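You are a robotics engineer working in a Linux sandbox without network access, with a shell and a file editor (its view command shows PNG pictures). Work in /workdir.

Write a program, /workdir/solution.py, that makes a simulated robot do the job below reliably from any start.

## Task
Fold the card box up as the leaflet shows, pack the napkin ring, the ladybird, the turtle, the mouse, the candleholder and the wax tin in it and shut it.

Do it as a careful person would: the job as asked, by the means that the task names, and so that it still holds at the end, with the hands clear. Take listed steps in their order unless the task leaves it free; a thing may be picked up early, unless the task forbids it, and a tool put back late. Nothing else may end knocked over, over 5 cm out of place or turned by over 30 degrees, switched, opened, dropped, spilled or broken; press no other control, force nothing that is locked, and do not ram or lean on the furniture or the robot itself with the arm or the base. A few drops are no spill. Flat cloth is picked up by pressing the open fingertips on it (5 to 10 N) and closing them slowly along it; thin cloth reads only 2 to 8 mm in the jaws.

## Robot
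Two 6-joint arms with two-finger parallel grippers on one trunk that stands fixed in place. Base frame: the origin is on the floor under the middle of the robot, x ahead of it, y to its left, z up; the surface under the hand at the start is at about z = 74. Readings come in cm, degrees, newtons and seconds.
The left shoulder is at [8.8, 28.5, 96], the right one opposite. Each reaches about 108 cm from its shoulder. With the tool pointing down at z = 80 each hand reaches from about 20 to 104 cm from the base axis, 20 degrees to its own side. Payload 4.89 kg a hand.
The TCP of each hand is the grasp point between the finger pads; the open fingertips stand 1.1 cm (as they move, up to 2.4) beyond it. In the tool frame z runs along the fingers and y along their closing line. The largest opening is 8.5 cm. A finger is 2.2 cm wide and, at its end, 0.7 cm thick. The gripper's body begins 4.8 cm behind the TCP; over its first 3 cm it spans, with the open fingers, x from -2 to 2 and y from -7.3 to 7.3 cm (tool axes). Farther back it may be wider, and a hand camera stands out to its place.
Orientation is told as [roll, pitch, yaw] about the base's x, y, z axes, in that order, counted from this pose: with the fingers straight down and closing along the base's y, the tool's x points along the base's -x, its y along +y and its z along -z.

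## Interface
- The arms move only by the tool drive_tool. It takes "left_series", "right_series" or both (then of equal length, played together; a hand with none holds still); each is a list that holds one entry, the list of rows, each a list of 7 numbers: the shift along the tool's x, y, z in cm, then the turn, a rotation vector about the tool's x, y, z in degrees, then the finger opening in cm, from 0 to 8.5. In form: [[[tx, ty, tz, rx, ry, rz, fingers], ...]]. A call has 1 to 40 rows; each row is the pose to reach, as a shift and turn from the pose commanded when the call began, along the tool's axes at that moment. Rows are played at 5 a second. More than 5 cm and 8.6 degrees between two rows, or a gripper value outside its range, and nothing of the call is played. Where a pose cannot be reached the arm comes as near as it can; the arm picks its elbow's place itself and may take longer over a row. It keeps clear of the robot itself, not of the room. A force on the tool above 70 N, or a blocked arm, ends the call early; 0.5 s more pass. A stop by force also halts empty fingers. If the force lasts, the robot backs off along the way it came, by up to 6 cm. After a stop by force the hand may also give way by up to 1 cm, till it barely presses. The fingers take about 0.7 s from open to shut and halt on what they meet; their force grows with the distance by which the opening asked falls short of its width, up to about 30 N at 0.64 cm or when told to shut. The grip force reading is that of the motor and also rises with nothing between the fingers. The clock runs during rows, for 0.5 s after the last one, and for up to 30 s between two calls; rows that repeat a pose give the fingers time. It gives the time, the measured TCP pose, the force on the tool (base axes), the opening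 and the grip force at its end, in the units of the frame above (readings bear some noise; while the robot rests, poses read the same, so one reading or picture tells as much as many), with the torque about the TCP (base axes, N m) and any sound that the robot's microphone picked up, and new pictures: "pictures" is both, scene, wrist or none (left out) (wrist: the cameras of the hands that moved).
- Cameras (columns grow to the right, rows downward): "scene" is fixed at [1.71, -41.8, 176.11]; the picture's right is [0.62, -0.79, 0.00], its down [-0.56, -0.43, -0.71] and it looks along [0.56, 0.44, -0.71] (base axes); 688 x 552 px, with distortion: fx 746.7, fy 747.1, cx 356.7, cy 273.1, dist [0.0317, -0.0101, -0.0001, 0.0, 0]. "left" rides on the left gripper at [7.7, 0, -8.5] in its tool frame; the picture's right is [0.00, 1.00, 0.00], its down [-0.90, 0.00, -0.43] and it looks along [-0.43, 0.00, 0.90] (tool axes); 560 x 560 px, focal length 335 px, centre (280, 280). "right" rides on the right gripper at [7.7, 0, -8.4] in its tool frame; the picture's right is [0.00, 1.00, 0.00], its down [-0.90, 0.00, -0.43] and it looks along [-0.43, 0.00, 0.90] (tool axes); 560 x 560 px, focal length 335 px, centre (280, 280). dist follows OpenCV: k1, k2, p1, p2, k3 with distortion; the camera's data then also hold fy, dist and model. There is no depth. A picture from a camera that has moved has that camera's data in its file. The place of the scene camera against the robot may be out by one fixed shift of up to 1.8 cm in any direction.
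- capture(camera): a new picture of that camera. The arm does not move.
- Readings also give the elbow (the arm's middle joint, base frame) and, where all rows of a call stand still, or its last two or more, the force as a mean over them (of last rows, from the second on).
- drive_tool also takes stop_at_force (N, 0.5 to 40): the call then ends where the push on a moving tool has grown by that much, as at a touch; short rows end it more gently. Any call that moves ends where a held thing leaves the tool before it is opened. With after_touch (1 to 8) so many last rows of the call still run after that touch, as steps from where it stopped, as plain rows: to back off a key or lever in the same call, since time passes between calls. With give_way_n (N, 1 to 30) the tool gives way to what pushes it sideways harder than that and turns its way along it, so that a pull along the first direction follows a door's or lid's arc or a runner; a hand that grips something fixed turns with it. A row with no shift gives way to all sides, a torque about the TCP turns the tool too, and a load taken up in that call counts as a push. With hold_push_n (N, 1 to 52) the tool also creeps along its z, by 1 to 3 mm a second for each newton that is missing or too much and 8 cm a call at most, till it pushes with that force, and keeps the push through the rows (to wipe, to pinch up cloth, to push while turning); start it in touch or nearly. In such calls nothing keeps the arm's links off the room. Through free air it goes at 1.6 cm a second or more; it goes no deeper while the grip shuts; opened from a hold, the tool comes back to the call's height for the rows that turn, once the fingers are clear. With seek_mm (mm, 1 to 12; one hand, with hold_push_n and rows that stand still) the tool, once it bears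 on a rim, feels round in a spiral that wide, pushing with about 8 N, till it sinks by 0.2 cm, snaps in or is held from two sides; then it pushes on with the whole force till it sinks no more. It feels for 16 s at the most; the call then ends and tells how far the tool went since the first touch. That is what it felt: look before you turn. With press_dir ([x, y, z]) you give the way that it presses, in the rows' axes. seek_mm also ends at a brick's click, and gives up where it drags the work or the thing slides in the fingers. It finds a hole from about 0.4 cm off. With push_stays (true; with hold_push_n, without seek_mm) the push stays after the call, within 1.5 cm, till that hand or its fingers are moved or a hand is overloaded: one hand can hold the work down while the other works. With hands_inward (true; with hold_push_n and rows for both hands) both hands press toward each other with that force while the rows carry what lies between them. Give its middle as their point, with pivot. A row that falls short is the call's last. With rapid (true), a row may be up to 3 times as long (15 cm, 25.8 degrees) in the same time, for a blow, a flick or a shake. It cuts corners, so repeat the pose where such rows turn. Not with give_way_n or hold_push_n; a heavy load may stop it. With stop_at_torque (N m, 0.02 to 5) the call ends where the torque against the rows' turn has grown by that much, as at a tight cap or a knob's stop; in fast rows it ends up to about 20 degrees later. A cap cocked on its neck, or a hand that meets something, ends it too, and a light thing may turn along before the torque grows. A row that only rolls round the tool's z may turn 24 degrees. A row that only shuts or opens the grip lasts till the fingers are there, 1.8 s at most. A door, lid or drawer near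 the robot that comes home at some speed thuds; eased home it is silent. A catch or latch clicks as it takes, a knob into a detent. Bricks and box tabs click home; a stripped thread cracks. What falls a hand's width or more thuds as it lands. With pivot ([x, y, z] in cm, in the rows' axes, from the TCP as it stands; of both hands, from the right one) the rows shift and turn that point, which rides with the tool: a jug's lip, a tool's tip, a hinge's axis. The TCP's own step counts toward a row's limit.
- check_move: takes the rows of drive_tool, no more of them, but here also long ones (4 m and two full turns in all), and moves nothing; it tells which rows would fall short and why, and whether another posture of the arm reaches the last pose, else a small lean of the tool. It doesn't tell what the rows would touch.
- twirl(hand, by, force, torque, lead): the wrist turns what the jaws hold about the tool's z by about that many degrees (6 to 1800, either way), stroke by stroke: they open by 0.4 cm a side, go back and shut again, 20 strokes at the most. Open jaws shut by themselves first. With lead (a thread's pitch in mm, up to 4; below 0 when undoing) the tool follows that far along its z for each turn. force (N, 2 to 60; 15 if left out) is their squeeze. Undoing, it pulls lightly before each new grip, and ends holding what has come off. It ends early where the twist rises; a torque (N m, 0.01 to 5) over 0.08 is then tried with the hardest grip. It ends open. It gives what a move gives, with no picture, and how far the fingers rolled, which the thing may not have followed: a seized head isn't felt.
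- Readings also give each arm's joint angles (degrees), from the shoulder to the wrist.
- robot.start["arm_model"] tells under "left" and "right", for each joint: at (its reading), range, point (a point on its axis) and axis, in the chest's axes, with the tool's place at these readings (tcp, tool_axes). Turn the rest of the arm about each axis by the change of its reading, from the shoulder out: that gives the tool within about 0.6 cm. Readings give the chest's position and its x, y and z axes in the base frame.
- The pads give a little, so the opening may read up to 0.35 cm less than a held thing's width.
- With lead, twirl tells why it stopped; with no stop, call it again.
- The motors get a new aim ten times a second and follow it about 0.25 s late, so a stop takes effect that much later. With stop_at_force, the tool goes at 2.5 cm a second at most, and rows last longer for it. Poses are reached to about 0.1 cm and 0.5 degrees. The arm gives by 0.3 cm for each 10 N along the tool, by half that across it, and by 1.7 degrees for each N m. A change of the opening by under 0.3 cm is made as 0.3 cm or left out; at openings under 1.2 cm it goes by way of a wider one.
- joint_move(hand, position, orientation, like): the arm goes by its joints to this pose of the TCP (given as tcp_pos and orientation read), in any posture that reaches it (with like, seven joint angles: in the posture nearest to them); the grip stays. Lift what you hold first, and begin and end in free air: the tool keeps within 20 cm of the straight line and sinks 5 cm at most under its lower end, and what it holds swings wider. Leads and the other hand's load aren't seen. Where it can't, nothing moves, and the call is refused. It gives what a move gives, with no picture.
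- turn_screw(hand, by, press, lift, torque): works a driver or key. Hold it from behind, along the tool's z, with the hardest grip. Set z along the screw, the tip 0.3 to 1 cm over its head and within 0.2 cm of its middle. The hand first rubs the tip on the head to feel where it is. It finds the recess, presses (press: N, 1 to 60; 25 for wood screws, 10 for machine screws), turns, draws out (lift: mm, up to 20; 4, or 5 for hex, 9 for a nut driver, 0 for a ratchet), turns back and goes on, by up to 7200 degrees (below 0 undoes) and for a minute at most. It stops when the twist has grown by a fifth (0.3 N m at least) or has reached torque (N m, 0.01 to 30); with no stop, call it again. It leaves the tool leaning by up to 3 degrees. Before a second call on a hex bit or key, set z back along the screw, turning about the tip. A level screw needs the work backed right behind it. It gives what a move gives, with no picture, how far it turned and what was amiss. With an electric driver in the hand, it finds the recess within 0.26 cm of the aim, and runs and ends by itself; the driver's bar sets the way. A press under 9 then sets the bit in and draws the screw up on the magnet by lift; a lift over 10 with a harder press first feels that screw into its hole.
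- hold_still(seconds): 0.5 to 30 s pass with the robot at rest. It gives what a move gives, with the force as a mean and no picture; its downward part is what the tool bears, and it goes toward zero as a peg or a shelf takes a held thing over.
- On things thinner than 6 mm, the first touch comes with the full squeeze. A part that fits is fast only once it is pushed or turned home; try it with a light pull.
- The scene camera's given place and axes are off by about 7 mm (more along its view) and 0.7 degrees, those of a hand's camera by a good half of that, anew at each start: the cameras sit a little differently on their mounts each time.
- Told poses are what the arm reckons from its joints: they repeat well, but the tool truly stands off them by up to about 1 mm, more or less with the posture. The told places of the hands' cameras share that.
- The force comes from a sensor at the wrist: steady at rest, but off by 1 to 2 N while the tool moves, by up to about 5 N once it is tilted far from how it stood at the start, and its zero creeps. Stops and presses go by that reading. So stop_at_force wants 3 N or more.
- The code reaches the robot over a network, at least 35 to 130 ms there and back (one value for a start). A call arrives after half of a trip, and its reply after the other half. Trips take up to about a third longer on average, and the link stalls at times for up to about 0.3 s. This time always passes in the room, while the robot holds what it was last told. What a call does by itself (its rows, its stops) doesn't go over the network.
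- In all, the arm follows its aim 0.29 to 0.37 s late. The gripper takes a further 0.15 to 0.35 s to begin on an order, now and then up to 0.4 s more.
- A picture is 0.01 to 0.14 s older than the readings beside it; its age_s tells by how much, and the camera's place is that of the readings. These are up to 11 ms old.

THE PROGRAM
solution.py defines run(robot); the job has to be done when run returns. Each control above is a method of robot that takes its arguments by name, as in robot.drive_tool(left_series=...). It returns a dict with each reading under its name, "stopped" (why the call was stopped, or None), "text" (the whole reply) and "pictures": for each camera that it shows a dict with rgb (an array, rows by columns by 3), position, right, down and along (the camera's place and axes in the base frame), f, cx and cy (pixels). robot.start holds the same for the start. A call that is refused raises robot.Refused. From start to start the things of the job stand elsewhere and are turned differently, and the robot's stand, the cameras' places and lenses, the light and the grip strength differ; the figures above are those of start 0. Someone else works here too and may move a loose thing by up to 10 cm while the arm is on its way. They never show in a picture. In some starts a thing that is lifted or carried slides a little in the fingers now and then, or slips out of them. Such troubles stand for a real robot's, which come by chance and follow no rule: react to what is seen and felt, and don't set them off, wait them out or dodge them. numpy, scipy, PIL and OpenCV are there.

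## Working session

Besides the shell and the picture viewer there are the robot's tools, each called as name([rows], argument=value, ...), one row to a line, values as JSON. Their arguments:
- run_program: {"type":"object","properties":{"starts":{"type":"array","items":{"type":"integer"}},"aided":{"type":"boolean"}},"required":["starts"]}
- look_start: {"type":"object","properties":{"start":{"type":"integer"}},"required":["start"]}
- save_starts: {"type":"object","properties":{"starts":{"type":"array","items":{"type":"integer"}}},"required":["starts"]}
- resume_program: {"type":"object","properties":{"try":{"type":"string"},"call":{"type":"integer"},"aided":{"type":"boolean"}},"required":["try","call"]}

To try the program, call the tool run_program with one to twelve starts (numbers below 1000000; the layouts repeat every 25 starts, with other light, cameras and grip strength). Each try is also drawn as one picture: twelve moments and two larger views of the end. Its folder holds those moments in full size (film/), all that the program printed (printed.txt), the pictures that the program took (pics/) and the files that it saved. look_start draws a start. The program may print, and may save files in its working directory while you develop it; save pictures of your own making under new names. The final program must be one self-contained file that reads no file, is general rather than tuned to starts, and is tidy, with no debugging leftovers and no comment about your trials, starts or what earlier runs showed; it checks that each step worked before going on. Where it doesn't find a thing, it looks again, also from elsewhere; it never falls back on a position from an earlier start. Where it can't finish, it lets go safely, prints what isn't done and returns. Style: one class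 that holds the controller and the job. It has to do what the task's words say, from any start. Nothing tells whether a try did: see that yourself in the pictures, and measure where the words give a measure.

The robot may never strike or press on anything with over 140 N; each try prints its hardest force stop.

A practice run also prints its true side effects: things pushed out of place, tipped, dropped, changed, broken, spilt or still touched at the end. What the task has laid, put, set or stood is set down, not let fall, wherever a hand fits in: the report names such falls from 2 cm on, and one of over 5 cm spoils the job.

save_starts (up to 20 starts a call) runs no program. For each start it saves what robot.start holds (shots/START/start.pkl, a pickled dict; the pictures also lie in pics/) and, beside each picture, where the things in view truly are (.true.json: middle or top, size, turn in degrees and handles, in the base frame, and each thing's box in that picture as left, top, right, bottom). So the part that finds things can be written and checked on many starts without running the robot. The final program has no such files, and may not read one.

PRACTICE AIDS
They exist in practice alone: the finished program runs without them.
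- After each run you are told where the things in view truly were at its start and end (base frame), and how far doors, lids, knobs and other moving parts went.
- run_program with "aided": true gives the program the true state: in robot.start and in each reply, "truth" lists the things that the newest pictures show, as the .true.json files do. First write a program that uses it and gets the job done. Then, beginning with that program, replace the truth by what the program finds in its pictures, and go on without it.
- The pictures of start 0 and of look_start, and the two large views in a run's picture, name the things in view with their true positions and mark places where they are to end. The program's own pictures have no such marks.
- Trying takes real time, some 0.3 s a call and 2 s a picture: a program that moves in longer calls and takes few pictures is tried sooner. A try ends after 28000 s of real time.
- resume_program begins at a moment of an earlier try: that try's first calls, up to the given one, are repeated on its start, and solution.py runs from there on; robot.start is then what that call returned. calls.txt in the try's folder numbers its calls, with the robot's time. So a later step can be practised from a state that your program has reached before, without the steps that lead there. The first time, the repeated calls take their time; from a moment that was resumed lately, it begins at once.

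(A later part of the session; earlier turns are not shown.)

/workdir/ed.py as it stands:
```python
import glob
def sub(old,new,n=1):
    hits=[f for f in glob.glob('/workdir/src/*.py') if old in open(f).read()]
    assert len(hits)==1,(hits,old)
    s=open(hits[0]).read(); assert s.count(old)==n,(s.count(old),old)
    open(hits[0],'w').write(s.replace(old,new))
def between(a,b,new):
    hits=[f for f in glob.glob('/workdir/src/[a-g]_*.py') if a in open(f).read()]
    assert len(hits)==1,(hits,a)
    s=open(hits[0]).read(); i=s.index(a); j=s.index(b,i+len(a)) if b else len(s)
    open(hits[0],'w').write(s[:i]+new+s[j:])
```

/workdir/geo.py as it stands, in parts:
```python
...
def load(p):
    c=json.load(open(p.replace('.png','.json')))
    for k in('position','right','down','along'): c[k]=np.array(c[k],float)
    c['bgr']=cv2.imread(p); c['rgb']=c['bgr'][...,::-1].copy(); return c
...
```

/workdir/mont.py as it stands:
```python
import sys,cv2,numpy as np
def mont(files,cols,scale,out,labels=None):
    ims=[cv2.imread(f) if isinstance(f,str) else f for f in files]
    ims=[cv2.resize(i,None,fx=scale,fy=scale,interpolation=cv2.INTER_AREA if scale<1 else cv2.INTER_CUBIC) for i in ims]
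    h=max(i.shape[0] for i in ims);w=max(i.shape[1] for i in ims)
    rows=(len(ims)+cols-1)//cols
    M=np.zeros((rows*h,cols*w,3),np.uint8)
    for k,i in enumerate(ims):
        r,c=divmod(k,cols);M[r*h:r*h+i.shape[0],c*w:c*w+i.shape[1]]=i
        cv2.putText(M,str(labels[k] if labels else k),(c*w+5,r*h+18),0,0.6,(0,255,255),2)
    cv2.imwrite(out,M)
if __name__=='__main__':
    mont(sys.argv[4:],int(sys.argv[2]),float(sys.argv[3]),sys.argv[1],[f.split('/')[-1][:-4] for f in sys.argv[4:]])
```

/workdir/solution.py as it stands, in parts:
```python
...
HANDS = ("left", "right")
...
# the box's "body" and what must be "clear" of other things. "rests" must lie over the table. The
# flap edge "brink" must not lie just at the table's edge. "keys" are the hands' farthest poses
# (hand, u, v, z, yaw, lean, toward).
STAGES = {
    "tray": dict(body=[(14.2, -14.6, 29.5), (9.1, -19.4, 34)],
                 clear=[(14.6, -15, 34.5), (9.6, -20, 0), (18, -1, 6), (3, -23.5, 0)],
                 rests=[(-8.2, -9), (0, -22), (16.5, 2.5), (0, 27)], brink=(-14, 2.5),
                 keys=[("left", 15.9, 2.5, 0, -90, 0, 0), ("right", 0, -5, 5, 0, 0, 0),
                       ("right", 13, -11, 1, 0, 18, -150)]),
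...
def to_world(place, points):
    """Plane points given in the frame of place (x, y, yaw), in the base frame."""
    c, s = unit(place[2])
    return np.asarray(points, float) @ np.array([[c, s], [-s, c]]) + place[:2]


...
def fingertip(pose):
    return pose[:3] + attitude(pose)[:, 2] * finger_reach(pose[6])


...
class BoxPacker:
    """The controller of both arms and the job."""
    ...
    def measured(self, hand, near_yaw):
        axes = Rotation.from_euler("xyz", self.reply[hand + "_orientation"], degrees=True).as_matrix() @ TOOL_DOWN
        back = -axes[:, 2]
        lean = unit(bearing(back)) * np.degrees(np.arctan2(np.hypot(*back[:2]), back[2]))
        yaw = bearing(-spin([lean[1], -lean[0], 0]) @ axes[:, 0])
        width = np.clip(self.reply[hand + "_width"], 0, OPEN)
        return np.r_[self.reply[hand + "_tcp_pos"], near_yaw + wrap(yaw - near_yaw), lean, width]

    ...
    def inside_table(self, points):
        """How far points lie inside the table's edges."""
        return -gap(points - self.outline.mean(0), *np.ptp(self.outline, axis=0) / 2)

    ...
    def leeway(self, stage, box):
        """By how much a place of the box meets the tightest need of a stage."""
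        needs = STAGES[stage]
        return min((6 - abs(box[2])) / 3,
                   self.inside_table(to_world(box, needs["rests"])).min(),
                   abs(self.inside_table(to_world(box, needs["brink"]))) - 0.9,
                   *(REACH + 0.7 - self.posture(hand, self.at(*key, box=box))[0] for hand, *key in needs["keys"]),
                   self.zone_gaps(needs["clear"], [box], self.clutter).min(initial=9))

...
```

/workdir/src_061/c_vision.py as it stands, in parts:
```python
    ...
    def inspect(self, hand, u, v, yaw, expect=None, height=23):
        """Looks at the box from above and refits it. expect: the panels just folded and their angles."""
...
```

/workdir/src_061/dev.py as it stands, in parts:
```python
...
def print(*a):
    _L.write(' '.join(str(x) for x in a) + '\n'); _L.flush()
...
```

View /workdir/v/contents.png

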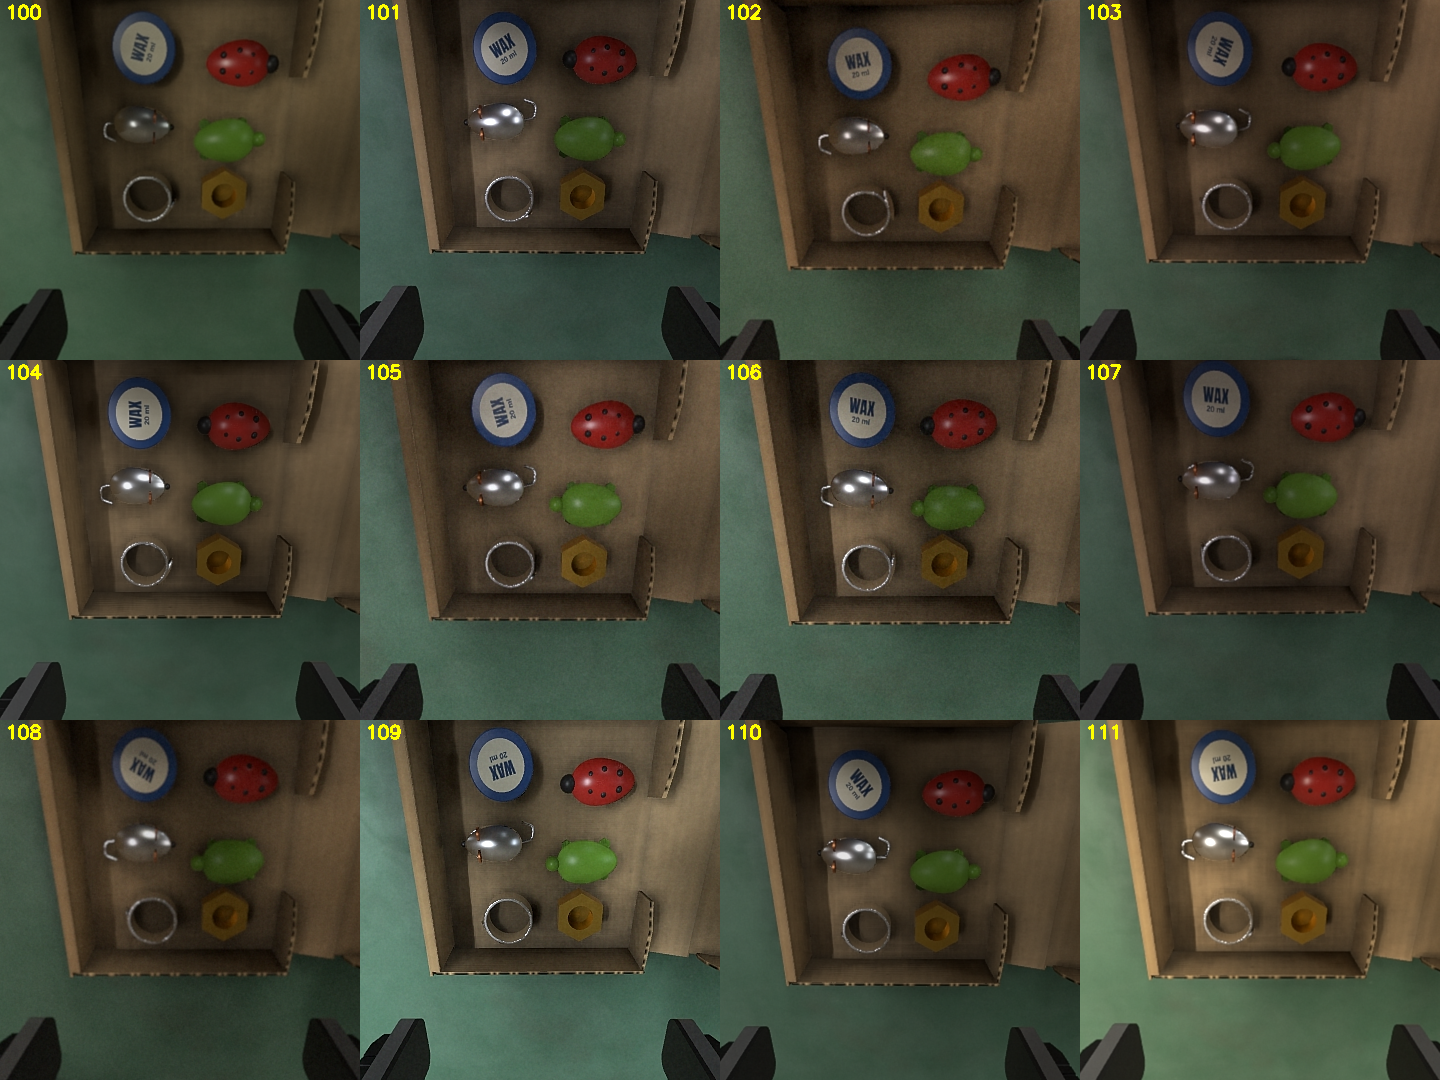

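View /workdir/v/shut.png

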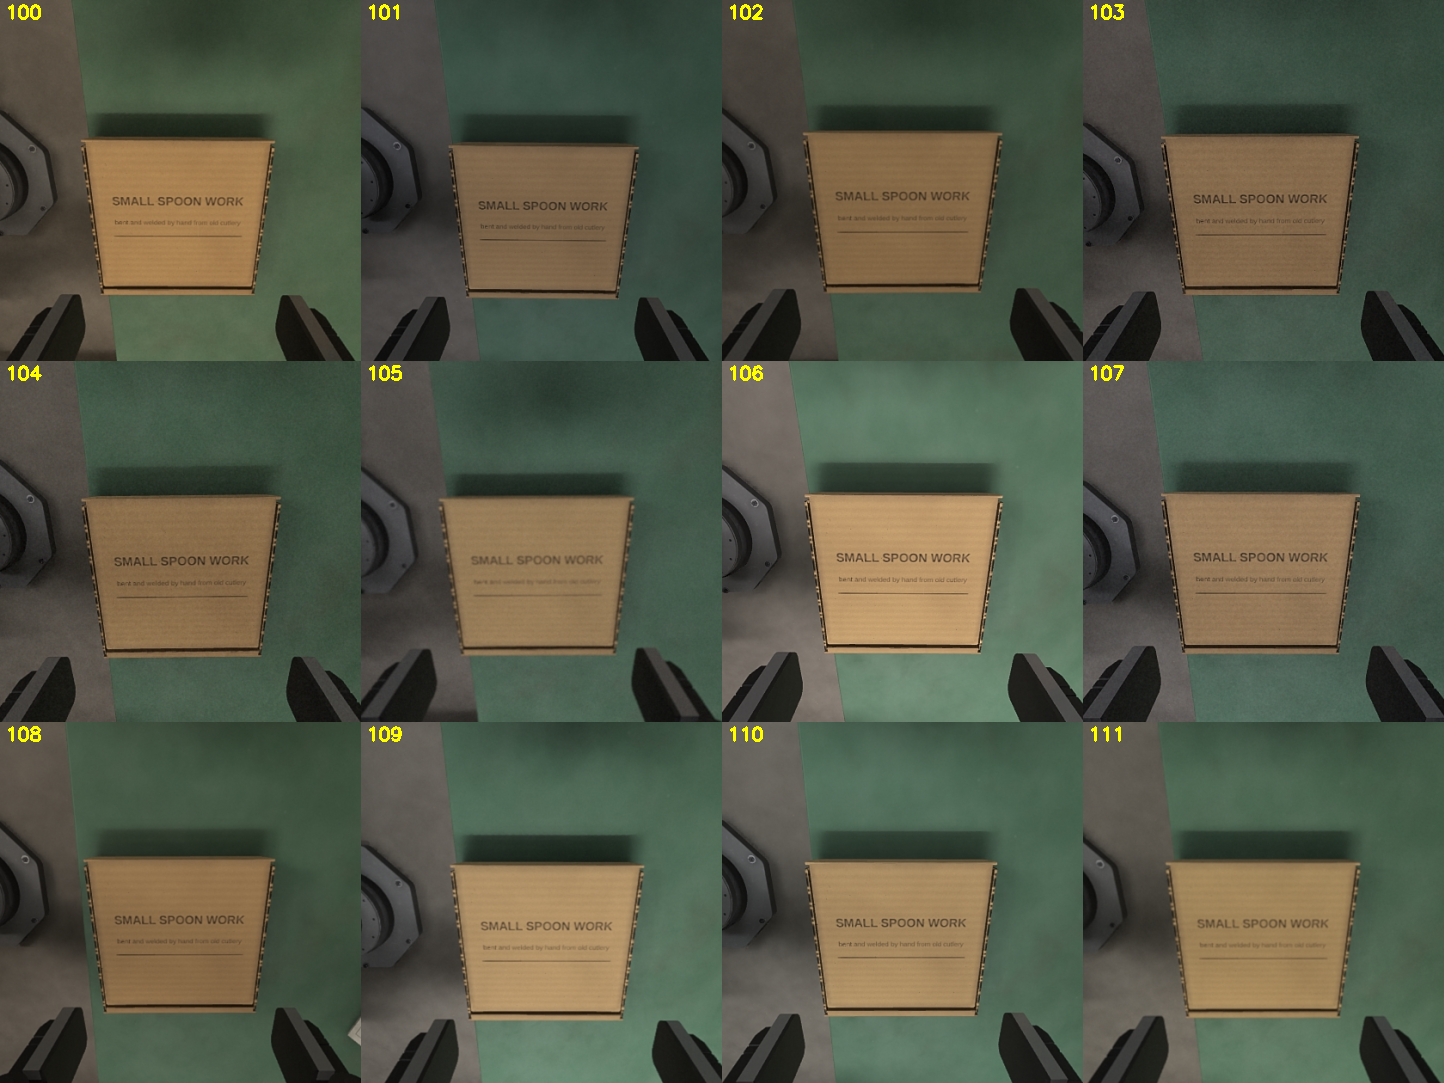

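```bash
cd /workdir && awk '$2>385 && $2<620' runs/061_start111/calls.txt | tr '\n' ';' | sed 's/ s drive_tool//g' | cut -c1-2500; echo; ls runs/061_start111/pics/*.png | xargs -n1 basename | tr '\n' ' '
```

```text
179 385.9;180 387.1;181 391.2;182 391.4 s capture;183 391.5 s capture;184 393.4;185 393.5 s capture;186 393.6 s capture;187 400.4;188 403.4;189 405.7;190 411.2;191 412.2;192 412.3 s capture;193 415.5;194 418.1;195 419.2;196 420.4;197 421.6;198 422.7;199 423.9;200 426.1;201 427.2;202 435.6;203 440.3 s hold_still;204 442.6;205 445.4;206 446.4;207 446.5 s capture;208 448.2 s hold_still;209 449.4;210 451.0;211 452.2;212 453.4;213 455.5;214 457.6;215 459.0;216 462.9;217 463.1 s capture;218 463.2 s capture;219 465.1;220 465.1 s capture;221 465.3 s capture;222 472.1;223 474.9;224 477.4;225 481.9;226 483.8;227 483.9 s capture;228 487.1;229 489.5;230 490.6;231 491.8;232 493.0;233 494.1;234 495.3;235 497.4;236 498.6;237 507.0;238 511.6 s hold_still;239 514.0;240 516.7;241 517.7;242 517.8 s capture;243 519.6 s hold_still;244 520.8;245 522.4;246 523.5;247 524.7;248 527.0;249 529.0;250 530.2;251 534.1;252 534.2 s capture;253 534.4 s capture;254 536.2;255 536.4 s capture;256 536.5 s capture;257 542.9;258 545.8;259 548.2;260 552.8;261 554.7;262 554.8 s capture;263 558.0;264 560.4;265 561.5;266 562.5;267 564.5;268 566.5;269 568.5;270 570.4;271 572.4;272 574.2;273 575.4;274 583.8;275 588.4 s hold_still;276 590.7;277 593.5;278 594.5;279 594.6 s capture;280 597.4;281 600.3;282 602.7;283 604.9;284 605.9;285 606.0 s capture;286 609.1;287 611.7;288 612.7;289 614.7;290 616.7;291 618.6;

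000_left.png 000_right.png 000_scene.png 005_left.png 006_right.png 008_left.png 009_right.png 014_right.png 018_right.png 024_left.png 028_left.png 035_left.png 040_left.png 041_right.png 043_left.png 044_right.png 069_left.png 070_right.png 072_left.png 073_right.png 081_left.png 103_left.png 110_left.png 130_left.png 137_left.png 148_left.png 156_right.png 167_right.png 176_right.png 190_right.png 214_right.png 219_left.png 220_right.png 223_left.png 224_right.png 230_left.png 247_left.png 257_left.png 258_right.png 261_left.png 262_right.png 268_left.png 285_left.png 295_left.png 296_right.png 298_left.png 299_right.png 306_left.png 324_left.png 331_left.png 348_left.png 354_left.png 372_left.png 378_left.png 390_left.png 394_right.png 412_left.png 413_right.png 415_left.png 416_right.png 428_left.png 429_right.png 431_left.png 432_right.png 436_right.png 448_right.png 452_right.png 463_right.png 476_right.png 480_right.png 492_right.png 505_right.png 509_right.png 512_right.png 524_right.png 529_right.png 541_right.png 545_right.png 557_right.png 560_right.png 566_left.png 589_left.png 593_right.png 
```

```bash
cd /workdir && ./mk dev 3 "stand the far wing" && cp runs/061_start111/solution.py final_061.py
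```

```text
1490 solution.py
```

run_program(starts=[111], aided=true)

```text
start 111: the program ran to its end; ended at 528 s after 248 calls; force stops 0; side effects: none; picture: runs/062_start111/film.png
truly, at the start (base frame, cm): card box middle [79.3, 1.0, 74.1], turned -15.0 degrees; napkin ring middle [90.7, -37.5, 75.0], turned -153.0 degrees; card box inside top [79.3, 1.2, 74.3], turned -15.0 degrees; ladybird middle [102.0, -22.3, 74.9], turned -14.0 degrees; turtle middle [99.5, -31.1, 74.9], turned 175.0 degrees; mouse middle [77.9, -33.5, 75.0], turned -77.0 degrees; candleholder middle [93.0, -21.2, 75.0], turned -26.0 degrees; wax tin middle [84.0, -23.3, 74.9], turned -82.0 degrees; card box left side middle [68.1, 4.1, 74.1], turned to 0.0 degrees (shut 90.0, open 0.0); card box left back ear middle [71.0, 14.7, 74.1], turned to 0.0 degrees (shut 90.0, open 0.0); tray middle [79.0, -44.5, 75.2], turned -90.0 degrees; card box left front ear middle [65.2, -6.8, 74.1], turned to -0.0 degrees (shut 90.0, open 0.0); card box back wall middle [82.2, 11.7, 74.1], turned to -0.0 degrees (shut 90.0, open 0.0); card box left lid wing middle [74.8, 25.0, 74.1], turned to 0.0 degrees (shut 90.0, open 0.0); card box front wall middle [76.4, -9.7, 74.1], turned to -0.0 degrees (shut 90.0, open 0.0); card box wall top middle [75.7, -12.3, 74.1], turned to -0.0 degrees (shut 90.0, open 0.0)
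truly, at the end (base frame, cm): card box middle [75.2, 7.8, 74.2], turned -4.0 degrees; napkin ring middle [90.7, -37.5, 75.0], turned -153.0 degrees; card box inside top [75.2, 7.9, 74.3], turned -4.0 degrees; ladybird middle [102.0, -22.3, 74.9], turned -14.0 degrees; turtle middle [99.5, -31.1, 74.9], turned 175.0 degrees; mouse middle [77.9, -33.5, 75.0], turned -77.0 degrees; candleholder middle [93.0, -21.2, 75.0], turned -26.0 degrees; wax tin middle [84.0, -23.3, 74.9], turned -82.0 degrees; tray middle [79.0, -44.5, 75.2], turned -90.0 degrees; card box lid flap middle [77.5, 39.4, 74.2], turned to 0.1 degrees (shut 90.0, open 0.0); card box left lid wing middle [68.2, 30.3, 76.0], turned to 91.9 degrees (shut 90.0, open 0.0); card box lid middle [76.8, 29.3, 74.1], turned to 0.1 degrees (shut 90.0, open 0.0); card box left front ear middle [68.4, -0.1, 76.5], turned to 89.6 degrees (shut 90.0, open 0.0); card box wall top middle [74.6, -0.6, 79.0], turned to 80.6 degrees (shut 90.0, open 0.0); card box front wall middle [74.6, -0.9, 76.6], turned to 89.5 degrees (shut 90.0, open 0.0); card box inner wall middle [74.6, -0.2, 76.7], turned to 98.4 degrees (shut 90.0, open 0.0)
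truly, parts that move: card box left side turns from 90 (shut) to 0 (open) degrees: 0 at the start, 0 to 158.3 on the way, 90.3 at the end; card box left back ear turns from 90 (shut) to 0 (open) degrees: 0 at the start, -70.3 to 157.9 on the way, 89.8 at the end; card box left front ear turns from 90 (shut) to 0 (open) degrees: -0 at the start, -70.4 to 157.2 on the way, 89.6 at the end; card box back wall turns from 90 (shut) to 0 (open) degrees: -0 at the start, -0.1 to 1 on the way, -0.1 at the end; card box left lid wing turns from 90 (shut) to 0 (open) degrees: 0 at the start, 0 to 158.1 on the way, 91.9 at the end; card box front wall turns from 90 (shut) to 0 (open) degrees: -0 at the start, -0.1 to 90.6 on the way, 89.5 at the end; card box wall top turns from 90 (shut) to 0 (open) degrees: -0 at the start, -0.1 to 97.7 on the way, 80.6 at the end; card box lid turns from 90 (shut) to 0 (open) degrees: 0 at the start, -0.4 to 0.1 on the way, 0.1 at the end
```

```bash
cd /workdir && cp final_061.py solution.py; sed -n '/stand the near wing/,$p' runs/062_start111/log.txt | cut -c1-170 | head -60; grep -E "survey|drag" runs/062_start111/log.txt | cut -c1-150
```

```text
#207 t438 stand the near wing up
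   STOP 208 stopped in row 4 (left hand): the held thing left the tool; the commanded pose is now the measured one
   #216 t449 fit [75.16  7.83 -3.99]   err [-0.14  0.02  0.01] | BW=0
   #216 t449 survey [75.16  7.83 -3.99] edge 63.0 c(93,-21) l(102,-22) n(90,-38) t(100,-31) w(84,-23) m(78,-34)
      #218 t459  r[ 2.   19.01  1.28] F[-0.1 -1.3  0.6] g0.00  
      #219 t461  r[ 1.99 19.02  0.26] F[ 4.1 -0.3 28.1] g0.00  
   #222 t468 fit [75.16  7.92 -3.93]   err [-0.15  0.11  0.07] | 
      #223 t471  l[-14.28  23.56   0.74] F[0.4 0.  0.9] g0.00  
      #224 t473  l[-13.22  23.53   0.  ] F[-11.    1.4   1.8] g0.00  
      #225 t474  l[-13.21  23.52   0.  ] F[-16.4  -2.1   5.3] g0.00  
      #226 t476  l[-13.21  23.53   0.  ] F[-15.7   1.8   4.7] g0.00  
      #227 t477  l[-13.22  23.53   0.  ] F[-12.4  -0.5  -0.2] g0.00  
      #228 t479  l[-13.05  23.53   0.51] F[-8.8  0.3 -1.7] g0.00  LLW=8
      #229 t481  l[-12.94  23.53   0.95] F[-11.3   1.6  -2.6] g0.00  LLW=14
      #230 t483  l[-12.67  23.57   1.5 ] F[-12.6   2.   -1. ] g0.00  LLW=22
      #231 t485  l[-12.33  23.59   2.1 ] F[-13.6   0.7   2.5] g0.00  LLW=33
      #232 t487  l[-11.51  23.57   2.98] F[-15.3   2.3  10.3] g0.00  LLW=50
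      #233 t488  l[-14.98  23.49   2.05] F[0.7 0.7 0. ] g0.00  LLW=21
      #234 t490  l[-14.61  23.49   0.22] F[0.7 0.4 0. ] g0.00  
      #235 t498  l[-6.26 23.46  1.33] F[-1.4 -0.7  3.8] g0.00  LLW=158
   #240 t509 fit [75.13  7.88 -4.21] NW=93  err [-0.07  0.08 -0.21] | LLW=92
      #245 t516  r[ 1.94 18.96  0.39] F[-0.3 -0.7  2.1] g0.00  
The box is packed and shut.
#248 t528 real 490 err [-0.07  0.08 -0.21] | 
   #35 t57 survey [ 79.22   1.18 -15.24] edge 63.0 c(93,-21) l(102,-22) n(90,-38) t(100,-31) w(84,-23) m(78,-34)
   #35 t57 drag [ 79.22   1.18 -15.24] [76.88  4.86 -8.89] [75.    7.8  -3.81] 10
   #58 t97 survey [75.37  7.59 -4.22] edge 63.0 c(93,-21) l(102,-22) n(90,-38) t(100,-31) w(84,-23) m(78,-34)
   #106 t197 survey [75.42  7.61 -4.55] edge 63.0 c(93,-21) l(102,-22) n(90,-38) t(100,-31) w(84,-23) m(78,-34)
   #216 t449 survey [75.16  7.83 -3.99] edge 63.0 c(93,-21) l(102,-22) n(90,-38) t(100,-31) w(84,-23) m(78,-34)
```

```bash
cd /workdir && python3 - <<'E'
import pickle
w,st=pickle.load(open('runs/062_start111/state207.pkl','rb'))
st.pop('aim'); st['stage']=None
pickle.dump((w,st),open('runs/061_start111/state181.pkl','wb')); print(w)
E
TRIES=1 ./mk dev 3 "stand the far wing" 061_start111 181; python3 mont.py v/w.png 3 0.8 runs/061_start111/pics/{230,247,324}_left.png
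```

```text
stand the near wing up
1490 solution.py
```

resume_program(try="061_start111", call=181, aided=true)

```text
start 111: the program ran to its end; ended at 477 s after 40 calls; force stops 0; side effects: none; picture: runs/063_start111/film.png
truly, at the start (base frame, cm): card box middle [79.3, 1.0, 74.1], turned -15.0 degrees; napkin ring middle [90.7, -37.5, 75.0], turned -153.0 degrees; card box inside top [79.3, 1.2, 74.3], turned -15.0 degrees; ladybird middle [102.0, -22.3, 74.9], turned -14.0 degrees; turtle middle [99.5, -31.1, 74.9], turned 175.0 degrees; mouse middle [77.9, -33.5, 75.0], turned -77.0 degrees; candleholder middle [93.0, -21.2, 75.0], turned -26.0 degrees; wax tin middle [84.0, -23.3, 74.9], turned -82.0 degrees; card box left side middle [68.1, 4.1, 74.1], turned to 0.0 degrees (shut 90.0, open 0.0); card box left back ear middle [71.0, 14.7, 74.1], turned to 0.0 degrees (shut 90.0, open 0.0); tray middle [79.0, -44.5, 75.2], turned -90.0 degrees; card box left front ear middle [65.2, -6.8, 74.1], turned to -0.0 degrees (shut 90.0, open 0.0); card box back wall middle [82.2, 11.7, 74.1], turned to -0.0 degrees (shut 90.0, open 0.0); card box left lid wing middle [74.8, 25.0, 74.1], turned to 0.0 degrees (shut 90.0, open 0.0); card box front wall middle [76.4, -9.7, 74.1], turned to -0.0 degrees (shut 90.0, open 0.0); card box wall top middle [75.7, -12.3, 74.1], turned to -0.0 degrees (shut 90.0, open 0.0)
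truly, at the end (base frame, cm): card box middle [75.4, 7.8, 74.2], turned -5.0 degrees; napkin ring middle [90.7, -37.5, 75.0], turned -153.0 degrees; card box inside top [75.4, 7.9, 74.3], turned -5.0 degrees; ladybird middle [102.0, -22.3, 74.9], turned -14.0 degrees; turtle middle [99.5, -31.1, 74.9], turned 175.0 degrees; mouse middle [77.9, -33.5, 75.0], turned -77.0 degrees; candleholder middle [93.0, -21.2, 75.0], turned -26.0 degrees; wax tin middle [84.0, -23.3, 74.9], turned -82.0 degrees; tray middle [79.0, -44.5, 75.2], turned -90.0 degrees; card box lid flap middle [78.1, 39.4, 74.2], turned to 0.1 degrees (shut 90.0, open 0.0); card box left lid wing middle [68.6, 30.4, 76.0], turned to 91.5 degrees (shut 90.0, open 0.0); card box lid middle [77.2, 29.3, 74.1], turned to 0.0 degrees (shut 90.0, open 0.0); card box wall top middle [74.7, -0.6, 79.0], turned to 80.8 degrees (shut 90.0, open 0.0); card box left front ear middle [68.5, 0.0, 76.5], turned to 89.6 degrees (shut 90.0, open 0.0); card box front wall middle [74.7, -0.9, 76.6], turned to 89.5 degrees (shut 90.0, open 0.0); card box inner wall middle [74.7, -0.2, 76.7], turned to 98.2 degrees (shut 90.0, open 0.0)
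truly, parts that move: card box left side turns from 90 (shut) to 0 (open) degrees: 0 at the start, 0 to 157.8 on the way, 90.4 at the end; card box left back ear turns from 90 (shut) to 0 (open) degrees: 0 at the start, -68.5 to 157.6 on the way, 89.6 at the end; card box left front ear turns from 90 (shut) to 0 (open) degrees: -0 at the start, -68.6 to 156.5 on the way, 89.6 at the end; card box back wall turns from 90 (shut) to 0 (open) degrees: -0 at the start, -0.1 to 0.4 on the way, -0.1 at the end; card box left lid wing turns from 90 (shut) to 0 (open) degrees: 0 at the start, 0 to 157.5 on the way, 91.5 at the end; card box front wall turns from 90 (shut) to 0 (open) degrees: -0 at the start, -0.1 to 90.6 on the way, 89.5 at the end; card box wall top turns from 90 (shut) to 0 (open) degrees: -0 at the start, -0.1 to 97.8 on the way, 80.8 at the end; card box lid turns from 90 (shut) to 0 (open) degrees: 0 at the start, -0.3 to 0.1 on the way, 0 at the end
```

View /workdir/v/w.png

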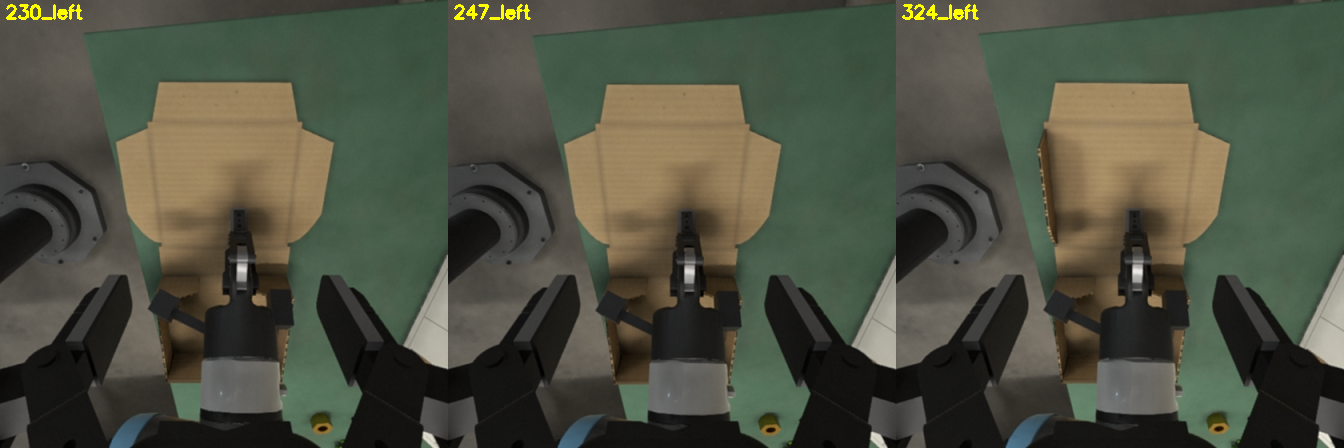

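```bash
cd /workdir && cp final_061.py solution.py; cut -c1-170 runs/063_start111/log.txt | head -40; python3 - <<'E'
import pickle,glob
for f in glob.glob('runs/063_start111/survey*.pkl'):
    s=pickle.load(open(f,'rb')); print(s['outline'],s['box'],s['table'])
E
grep -h "survey" runs/05[56]*/log.txt runs/060*/log.txt | grep -o "edge [0-9.]*" | sort | uniq -c
```

```text
#181 t391 stand the near wing up
   #189 t397 fit [75.36  7.82 -4.58]   err [-0.15  0.11 -0.58] | LBE=90 LFE=90 LS=90 RBE=86 WT=81
   #189 t397 survey [75.36  7.82 -4.58] edge 63.0 c(93,-21) l(102,-22) n(90,-38) t(100,-31) w(84,-23) m(78,-34)
      #191 t407  r[ 1.98 19.02  1.28] F[-0.1 -1.7  0.5] g0.00  RS=90
      #192 t409  r[ 1.97 19.01  0.28] F[ 3.6  0.9 27.7] g0.00  
   #195 t416 fit [75.37  7.86 -4.5 ]   err [-0.14  0.15 -0.5 ] | 
      #196 t419  l[-14.22  23.38   0.8 ] F[0.5 0.2 0.8] g0.00  
      #197 t421  l[-13.09  23.46  -0.01] F[-10.6  -0.7   3.5] g0.00  
      #198 t422  l[-13.08  23.47  -0.01] F[-12.1  -0.4   4.4] g0.00  
      #199 t424  l[-13.06  23.47  -0.01] F[-14.5   1.3   5.4] g0.00  
      #200 t424  l[-13.    23.5    0.03] F[-14.3   1.2  -0.4] g0.00  
      #201 t426  l[-12.93  23.53   0.58] F[-13.    1.8  -1.5] g0.00  LLW=9
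      #202 t428  l[-12.75  23.59   1.1 ] F[-14.5   0.9  -2.1] g0.00  LLW=16
      #203 t430  l[-12.51  23.58   1.69] F[-13.5   1.4   0.3] g0.00  LLW=26
      #204 t432  l[-12.17  23.59   2.23] F[-15.5   2.9   3.4] g0.00  LLW=35
      #205 t434  l[-11.23  23.59   3.2 ] F[-12.    1.7   8.1] g0.00  LLW=55
      #206 t436  l[-14.93  23.54   2.05] F[-0.4  0.4 -0.1] g0.00  LLW=24
      #207 t438  l[-14.59  23.54   0.11] F[-0.   0.2 -0.2] g0.00  
      #208 t446  l[-6.29 23.49  1.36] F[-3.4 -0.7  3. ] g0.00  LLW=157
   #213 t457 fit [75.34  7.88 -4.9 ] NW=92  err [-0.07  0.07  0.1 ] | LLW=92
      #218 t464  r[ 1.86 19.    0.4 ] F[0.  1.  2.6] g0.00  
The box is packed and shut.
#221 t477 real 72 err [-0.07  0.07  0.1 ] | FW=90 IW=98
[[ 63.  -62.5]
 [124.5  47. ]] [75.36220311  7.82150259 -4.58376961] 74.00025967923813
    138 edge 58.5
      1 edge 59.0
     16 edge 63.0
      3 edge 63.5
      8 edge 68.0
```

```bash
cd /workdir && cat final_061.py > solution.py && cat >> solution.py <<'E'

def run(robot):
    r = robot.start
    s = BoxPacker.__new__(BoxPacker); s.reply = r
    b = [t for t in r.get('truth', []) if t['name'] == 'card box']
    for h in HANDS:
        m = s.measured(h, -90); print(h, np.round(m, 2), 'tip', np.round(fingertip(m), 2), r[h + '_force'])
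    print(b)
E
```

```text
(no output)
```

resume_program(try="061_start111", call=193)

```text
start 111: the program ran to its end; ended at 416 s after 0 calls; force stops 0; side effects: order box lid is still touched; picture: runs/064_start111/film.png
truly, at the start (base frame, cm): card box middle [79.3, 1.0, 74.1], turned -15.0 degrees; napkin ring middle [90.7, -37.5, 75.0], turned -153.0 degrees; card box inside top [79.3, 1.2, 74.3], turned -15.0 degrees; ladybird middle [102.0, -22.3, 74.9], turned -14.0 degrees; turtle middle [99.5, -31.1, 74.9], turned 175.0 degrees; mouse middle [77.9, -33.5, 75.0], turned -77.0 degrees; candleholder middle [93.0, -21.2, 75.0], turned -26.0 degrees; wax tin middle [84.0, -23.3, 74.9], turned -82.0 degrees; card box left side middle [68.1, 4.1, 74.1], turned to 0.0 degrees (shut 90.0, open 0.0); card box left back ear middle [71.0, 14.7, 74.1], turned to 0.0 degrees (shut 90.0, open 0.0); tray middle [79.0, -44.5, 75.2], turned -90.0 degrees; card box left front ear middle [65.2, -6.8, 74.1], turned to -0.0 degrees (shut 90.0, open 0.0); card box back wall middle [82.2, 11.7, 74.1], turned to -0.0 degrees (shut 90.0, open 0.0); card box left lid wing middle [74.8, 25.0, 74.1], turned to 0.0 degrees (shut 90.0, open 0.0); card box front wall middle [76.4, -9.7, 74.1], turned to -0.0 degrees (shut 90.0, open 0.0); card box wall top middle [75.7, -12.3, 74.1], turned to -0.0 degrees (shut 90.0, open 0.0)
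truly, at the end (base frame, cm): card box middle [75.5, 7.7, 74.2], turned -4.0 degrees; napkin ring middle [90.7, -37.5, 75.0], turned -153.0 degrees; card box inside top [75.5, 7.9, 74.3], turned -4.0 degrees; ladybird middle [102.0, -22.3, 74.9], turned -14.0 degrees; turtle middle [99.5, -31.1, 74.9], turned 175.0 degrees; mouse middle [77.9, -33.5, 75.0], turned -77.0 degrees; candleholder middle [93.0, -21.2, 75.0], turned -26.0 degrees; wax tin middle [84.0, -23.3, 74.9], turned -82.0 degrees; card box lid middle [77.2, 29.3, 74.1], turned to 0.1 degrees (shut 90.0, open 0.0); card box left lid wing middle [66.7, 30.4, 74.1], turned to 0.1 degrees (shut 90.0, open 0.0); card box back wall middle [76.3, 18.8, 74.1], turned to -0.1 degrees (shut 90.0, open 0.0); card box right lid wing middle [87.7, 28.8, 74.2], turned to 0.2 degrees (shut 90.0, open 0.0); card box right back ear middle [82.6, 15.7, 76.5], turned to 86.0 degrees (shut 90.0, open 0.0); card box left back ear middle [69.7, 16.6, 76.5], turned to 89.7 degrees (shut 90.0, open 0.0); card box lid flap middle [77.9, 39.4, 74.1], turned to 0.0 degrees (shut 90.0, open 0.0); card box right side middle [84.6, 7.0, 76.6], turned to 90.4 degrees (shut 90.0, open 0.0)
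truly, parts that move: card box left side turns from 90 (shut) to 0 (open) degrees: 0 at the start, 0 to 90.4 on the way, 90.4 at the end; card box left back ear turns from 90 (shut) to 0 (open) degrees: 0 at the start, 0 to 89.7 on the way, 89.7 at the end; card box left front ear turns from 90 (shut) to 0 (open) degrees: -0 at the start, -0 to 89.6 on the way, 89.6 at the end; card box back wall turns from 90 (shut) to 0 (open) degrees: -0 at the start, -0.1 to 0.2 on the way, -0.1 at the end; card box left lid wing turns from 90 (shut) to 0 (open) degrees: 0 at the start, 0 to 0.1 on the way, 0.1 at the end; card box front wall turns from 90 (shut) to 0 (open) degrees: -0 at the start, -0 to 89.5 on the way, 89.5 at the end; card box wall top turns from 90 (shut) to 0 (open) degrees: -0 at the start, -0 to 80.7 on the way, 80.7 at the end; card box right back ear turns from 90 (shut) to 0 (open) degrees: 86.1 at the start, 86 to 86.1 on the way, 86 at the end
left [ 6.313e+01  3.247e+01  7.723e+01 -9.440e+01  2.100e+00 -6.000e-02
  0.000e+00] tip [63.04 32.47 74.81] [-0.2, 0.6, 0.1]
right [ 78.66  25.15  76.23  -4.44  -3.63 -35.72   0.  ] tip [78.8  26.56 74.27] [3.9, -2.3, 28.9]
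[]
```

resume_program(try="061_start111", call=194)

```text
start 111: the program ran to its end; ended at 418 s after 0 calls; force stops 0; side effects: order box lid is still touched; order box left dust is still touched; picture: runs/065_start111/film.png
truly, at the start (base frame, cm): card box middle [79.3, 1.0, 74.1], turned -15.0 degrees; napkin ring middle [90.7, -37.5, 75.0], turned -153.0 degrees; card box inside top [79.3, 1.2, 74.3], turned -15.0 degrees; ladybird middle [102.0, -22.3, 74.9], turned -14.0 degrees; turtle middle [99.5, -31.1, 74.9], turned 175.0 degrees; mouse middle [77.9, -33.5, 75.0], turned -77.0 degrees; candleholder middle [93.0, -21.2, 75.0], turned -26.0 degrees; wax tin middle [84.0, -23.3, 74.9], turned -82.0 degrees; card box left side middle [68.1, 4.1, 74.1], turned to 0.0 degrees (shut 90.0, open 0.0); card box left back ear middle [71.0, 14.7, 74.1], turned to 0.0 degrees (shut 90.0, open 0.0); tray middle [79.0, -44.5, 75.2], turned -90.0 degrees; card box left front ear middle [65.2, -6.8, 74.1], turned to -0.0 degrees (shut 90.0, open 0.0); card box back wall middle [82.2, 11.7, 74.1], turned to -0.0 degrees (shut 90.0, open 0.0); card box left lid wing middle [74.8, 25.0, 74.1], turned to 0.0 degrees (shut 90.0, open 0.0); card box front wall middle [76.4, -9.7, 74.1], turned to -0.0 degrees (shut 90.0, open 0.0); card box wall top middle [75.7, -12.3, 74.1], turned to -0.0 degrees (shut 90.0, open 0.0)
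truly, at the end (base frame, cm): card box middle [75.5, 7.7, 74.2], turned -4.0 degrees; napkin ring middle [90.7, -37.5, 75.0], turned -153.0 degrees; card box inside top [75.5, 7.9, 74.3], turned -4.0 degrees; ladybird middle [102.0, -22.3, 74.9], turned -14.0 degrees; turtle middle [99.5, -31.1, 74.9], turned 175.0 degrees; candleholder middle [93.0, -21.2, 75.0], turned -26.0 degrees; card box left lid wing middle [66.7, 30.4, 74.1], turned to -0.0 degrees (shut 90.0, open 0.0); card box lid middle [77.2, 29.3, 74.1], turned to 0.1 degrees (shut 90.0, open 0.0); card box back wall middle [76.3, 18.8, 74.1], turned to -0.1 degrees (shut 90.0, open 0.0); card box right lid wing middle [87.7, 28.8, 74.2], turned to 0.2 degrees (shut 90.0, open 0.0); card box right back ear middle [82.6, 15.7, 76.5], turned to 86.0 degrees (shut 90.0, open 0.0); card box left back ear middle [69.7, 16.6, 76.5], turned to 89.7 degrees (shut 90.0, open 0.0); card box lid flap middle [77.9, 39.4, 74.1], turned to 0.1 degrees (shut 90.0, open 0.0); card box right side middle [84.6, 7.0, 76.6], turned to 90.4 degrees (shut 90.0, open 0.0); card box left side middle [66.4, 8.5, 76.6], turned to 90.4 degrees (shut 90.0, open 0.0); card box inner wall middle [74.8, -0.2, 76.7], turned to 98.3 degrees (shut 90.0, open 0.0)
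truly, parts that move: card box left side turns from 90 (shut) to 0 (open) degrees: 0 at the start, 0 to 90.4 on the way, 90.4 at the end; card box left back ear turns from 90 (shut) to 0 (open) degrees: 0 at the start, 0 to 89.7 on the way, 89.7 at the end; card box left front ear turns from 90 (shut) to 0 (open) degrees: -0 at the start, -0 to -0 on the way, -0 at the end; card box back wall turns from 90 (shut) to 0 (open) degrees: -0 at the start, -0.1 to -0 on the way, -0.1 at the end; card box left lid wing turns from 90 (shut) to 0 (open) degrees: 0 at the start, 0 to 0.1 on the way, -0 at the end; card box front wall turns from 90 (shut) to 0 (open) degrees: -0 at the start, -0 to 89.5 on the way, 89.5 at the end; card box wall top turns from 90 (shut) to 0 (open) degrees: -0 at the start, -0 to 80.8 on the way, 80.8 at the end; card box lid turns from 90 (shut) to 0 (open) degrees: 0.1 at the start, 0.1 to 0.1 on the way, 0.1 at the end
left [ 64.52  32.35  76.65 -94.2    2.59  -0.19   0.  ] tip [64.41 32.36 74.23] [-3.9, 1.1, 7.0]
right [ 78.65  25.16  76.23  -4.44  -3.63 -35.72   0.  ] tip [78.79 26.57 74.27] [5.8, -1.0, 27.9]
[]
```

resume_program(try="061_start111", call=195)

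```text
start 111: the program ran to its end; ended at 419 s after 0 calls; force stops 0; side effects: order box lid is still touched; order box left dust is still touched; picture: runs/066_start111/film.png
truly, at the start (base frame, cm): card box middle [79.3, 1.0, 74.1], turned -15.0 degrees; napkin ring middle [90.7, -37.5, 75.0], turned -153.0 degrees; card box inside top [79.3, 1.2, 74.3], turned -15.0 degrees; ladybird middle [102.0, -22.3, 74.9], turned -14.0 degrees; turtle middle [99.5, -31.1, 74.9], turned 175.0 degrees; mouse middle [77.9, -33.5, 75.0], turned -77.0 degrees; candleholder middle [93.0, -21.2, 75.0], turned -26.0 degrees; wax tin middle [84.0, -23.3, 74.9], turned -82.0 degrees; card box left side middle [68.1, 4.1, 74.1], turned to 0.0 degrees (shut 90.0, open 0.0); card box left back ear middle [71.0, 14.7, 74.1], turned to 0.0 degrees (shut 90.0, open 0.0); tray middle [79.0, -44.5, 75.2], turned -90.0 degrees; card box left front ear middle [65.2, -6.8, 74.1], turned to -0.0 degrees (shut 90.0, open 0.0); card box back wall middle [82.2, 11.7, 74.1], turned to -0.0 degrees (shut 90.0, open 0.0); card box left lid wing middle [74.8, 25.0, 74.1], turned to 0.0 degrees (shut 90.0, open 0.0); card box front wall middle [76.4, -9.7, 74.1], turned to -0.0 degrees (shut 90.0, open 0.0); card box wall top middle [75.7, -12.3, 74.1], turned to -0.0 degrees (shut 90.0, open 0.0)
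truly, at the end (base frame, cm): card box middle [75.5, 7.7, 74.2], turned -4.0 degrees; napkin ring middle [90.7, -37.5, 75.0], turned -153.0 degrees; card box inside top [75.5, 7.9, 74.3], turned -4.0 degrees; ladybird middle [102.0, -22.3, 74.9], turned -14.0 degrees; turtle middle [99.5, -31.1, 74.9], turned 175.0 degrees; candleholder middle [93.0, -21.2, 75.0], turned -26.0 degrees; card box left lid wing middle [66.7, 30.4, 74.1], turned to 0.0 degrees (shut 90.0, open 0.0); card box lid middle [77.2, 29.3, 74.1], turned to 0.1 degrees (shut 90.0, open 0.0); card box back wall middle [76.3, 18.8, 74.1], turned to -0.1 degrees (shut 90.0, open 0.0); card box right lid wing middle [87.7, 28.8, 74.2], turned to 0.2 degrees (shut 90.0, open 0.0); card box right back ear middle [82.6, 15.7, 76.5], turned to 86.0 degrees (shut 90.0, open 0.0); card box left back ear middle [69.7, 16.6, 76.5], turned to 89.7 degrees (shut 90.0, open 0.0); card box lid flap middle [77.9, 39.4, 74.1], turned to 0.1 degrees (shut 90.0, open 0.0); card box right side middle [84.6, 7.0, 76.6], turned to 90.4 degrees (shut 90.0, open 0.0); card box left side middle [66.4, 8.5, 76.6], turned to 90.4 degrees (shut 90.0, open 0.0); card box inner wall middle [74.8, -0.2, 76.7], turned to 98.3 degrees (shut 90.0, open 0.0)
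truly, parts that move: card box left side turns from 90 (shut) to 0 (open) degrees: 0 at the start, 0 to 90.4 on the way, 90.4 at the end; card box left back ear turns from 90 (shut) to 0 (open) degrees: 0 at the start, 0 to 89.7 on the way, 89.7 at the end; card box left front ear turns from 90 (shut) to 0 (open) degrees: -0 at the start, -0 to -0 on the way, -0 at the end; card box back wall turns from 90 (shut) to 0 (open) degrees: -0 at the start, -0.1 to -0 on the way, -0.1 at the end; card box left lid wing turns from 90 (shut) to 0 (open) degrees: 0 at the start, 0 to 0.1 on the way, 0 at the end; card box front wall turns from 90 (shut) to 0 (open) degrees: -0 at the start, -0 to 89.5 on the way, 89.5 at the end; card box wall top turns from 90 (shut) to 0 (open) degrees: -0 at the start, -0 to 80.8 on the way, 80.8 at the end; card box lid turns from 90 (shut) to 0 (open) degrees: 0.1 at the start, 0.1 to 0.1 on the way, 0.1 at the end
left [ 6.490e+01  3.234e+01  7.669e+01 -9.440e+01  2.100e+00 -6.000e-02
  0.000e+00] tip [64.81 32.34 74.27] [-1.4, 0.8, 3.2]
right [ 78.65  25.16  76.23  -4.44  -3.63 -35.72   0.  ] tip [78.79 26.57 74.27] [4.6, -2.4, 29.0]
[]
```

```bash
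cd /workdir && cp final_061.py solution.py
```

```text
(no output)
```

```bash
cd /workdir && python3 - <<'E'
from ed import *
import inspect
print(inspect.getsource(sub))
E
python3 mont.py v/w.png 3 0.8 runs/061_start111/pics/{394,413,429,432,436,448}_right.png
```

```text
def sub(old,new,n=1):
    hits=[f for f in glob.glob('/workdir/src/*.py') if old in open(f).read()]
    assert len(hits)==1,(hits,old)
    s=open(hits[0]).read(); assert s.count(old)==n,(s.count(old),old)
    open(hits[0],'w').write(s.replace(old,new))
```

View /workdir/v/w.png

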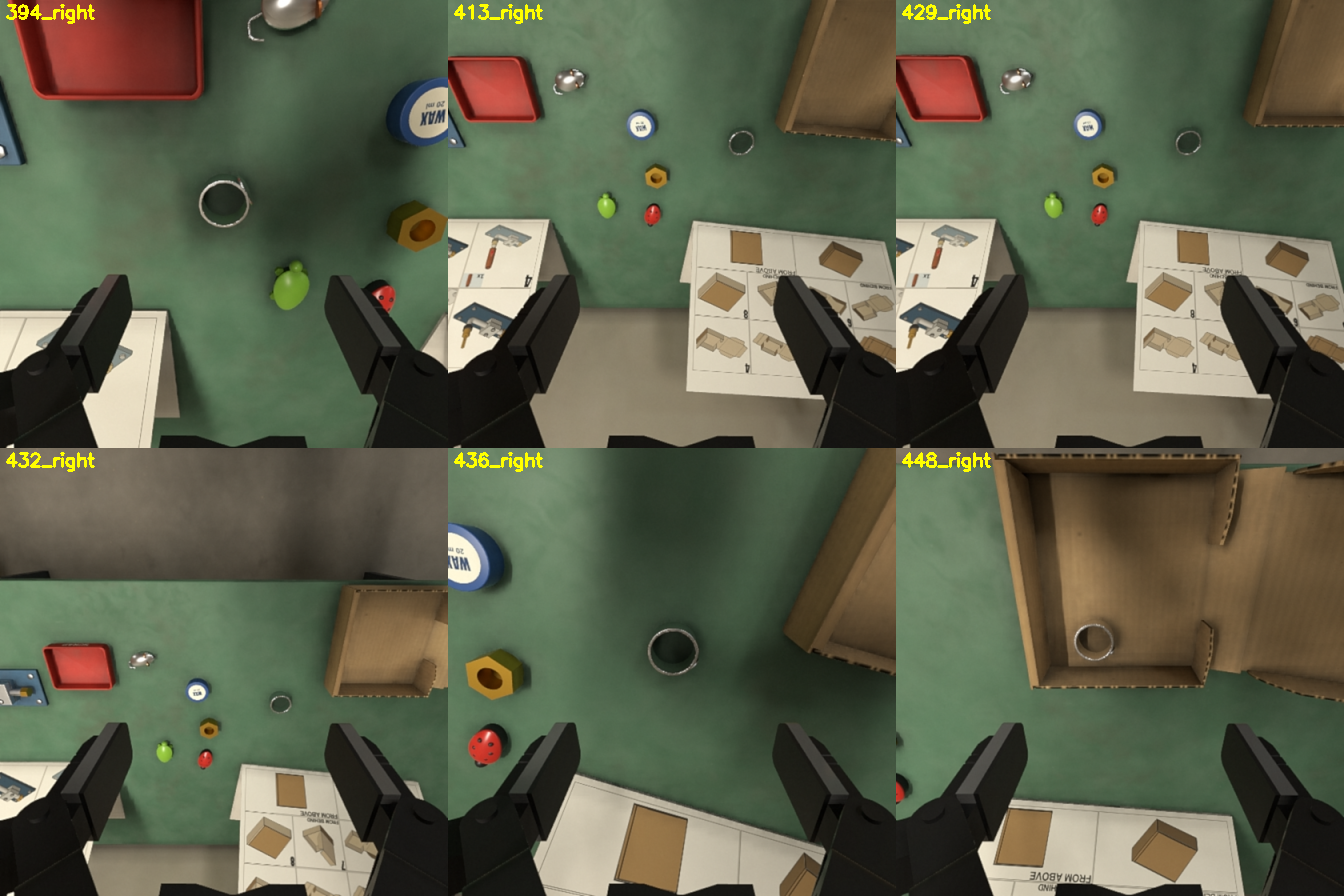

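```bash
cd /workdir && python3 - <<'E'
from ed import *
sub("""        needs = STAGES[stage]
        return min((6 - abs(box[2])) / 3,""","""        needs = STAGES[stage]
        brink = self.inside_table(to_world(box, needs["brink"]))
        return min((6 - abs(box[2])) / 3,""")
sub("""abs(self.inside_table(to_world(box, needs["brink"]))) - 0.9,""","""max(-brink - 0.9, brink - 3.0),""")
sub('''# flap edge "brink" must not lie just at the table's edge. "keys" are the hands' farthest poses
# (hand, u, v, z, yaw, lean, toward).''','''# flap edge "brink" must overhang the table's edge or leave a fingertip room on the table. "keys"
# are the hands' farthest poses (hand, u, v, z, yaw, lean, toward).''')
E
./mk && diff final_061.py solution.py
```

```text
1400 solution.py
74,75c74,75
< # flap edge "brink" must not lie just at the table's edge. "keys" are the hands' farthest poses
< # (hand, u, v, z, yaw, lean, toward).
---
> # flap edge "brink" must overhang the table's edge or leave a fingertip room on the table. "keys"
> # are the hands' farthest poses (hand, u, v, z, yaw, lean, toward).
722a723
>         brink = self.inside_table(to_world(box, needs["brink"]))
725c726
<                    abs(self.inside_table(to_world(box, needs["brink"]))) - 0.9,
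---
>                    max(-brink - 0.9, brink - 3.0),
```

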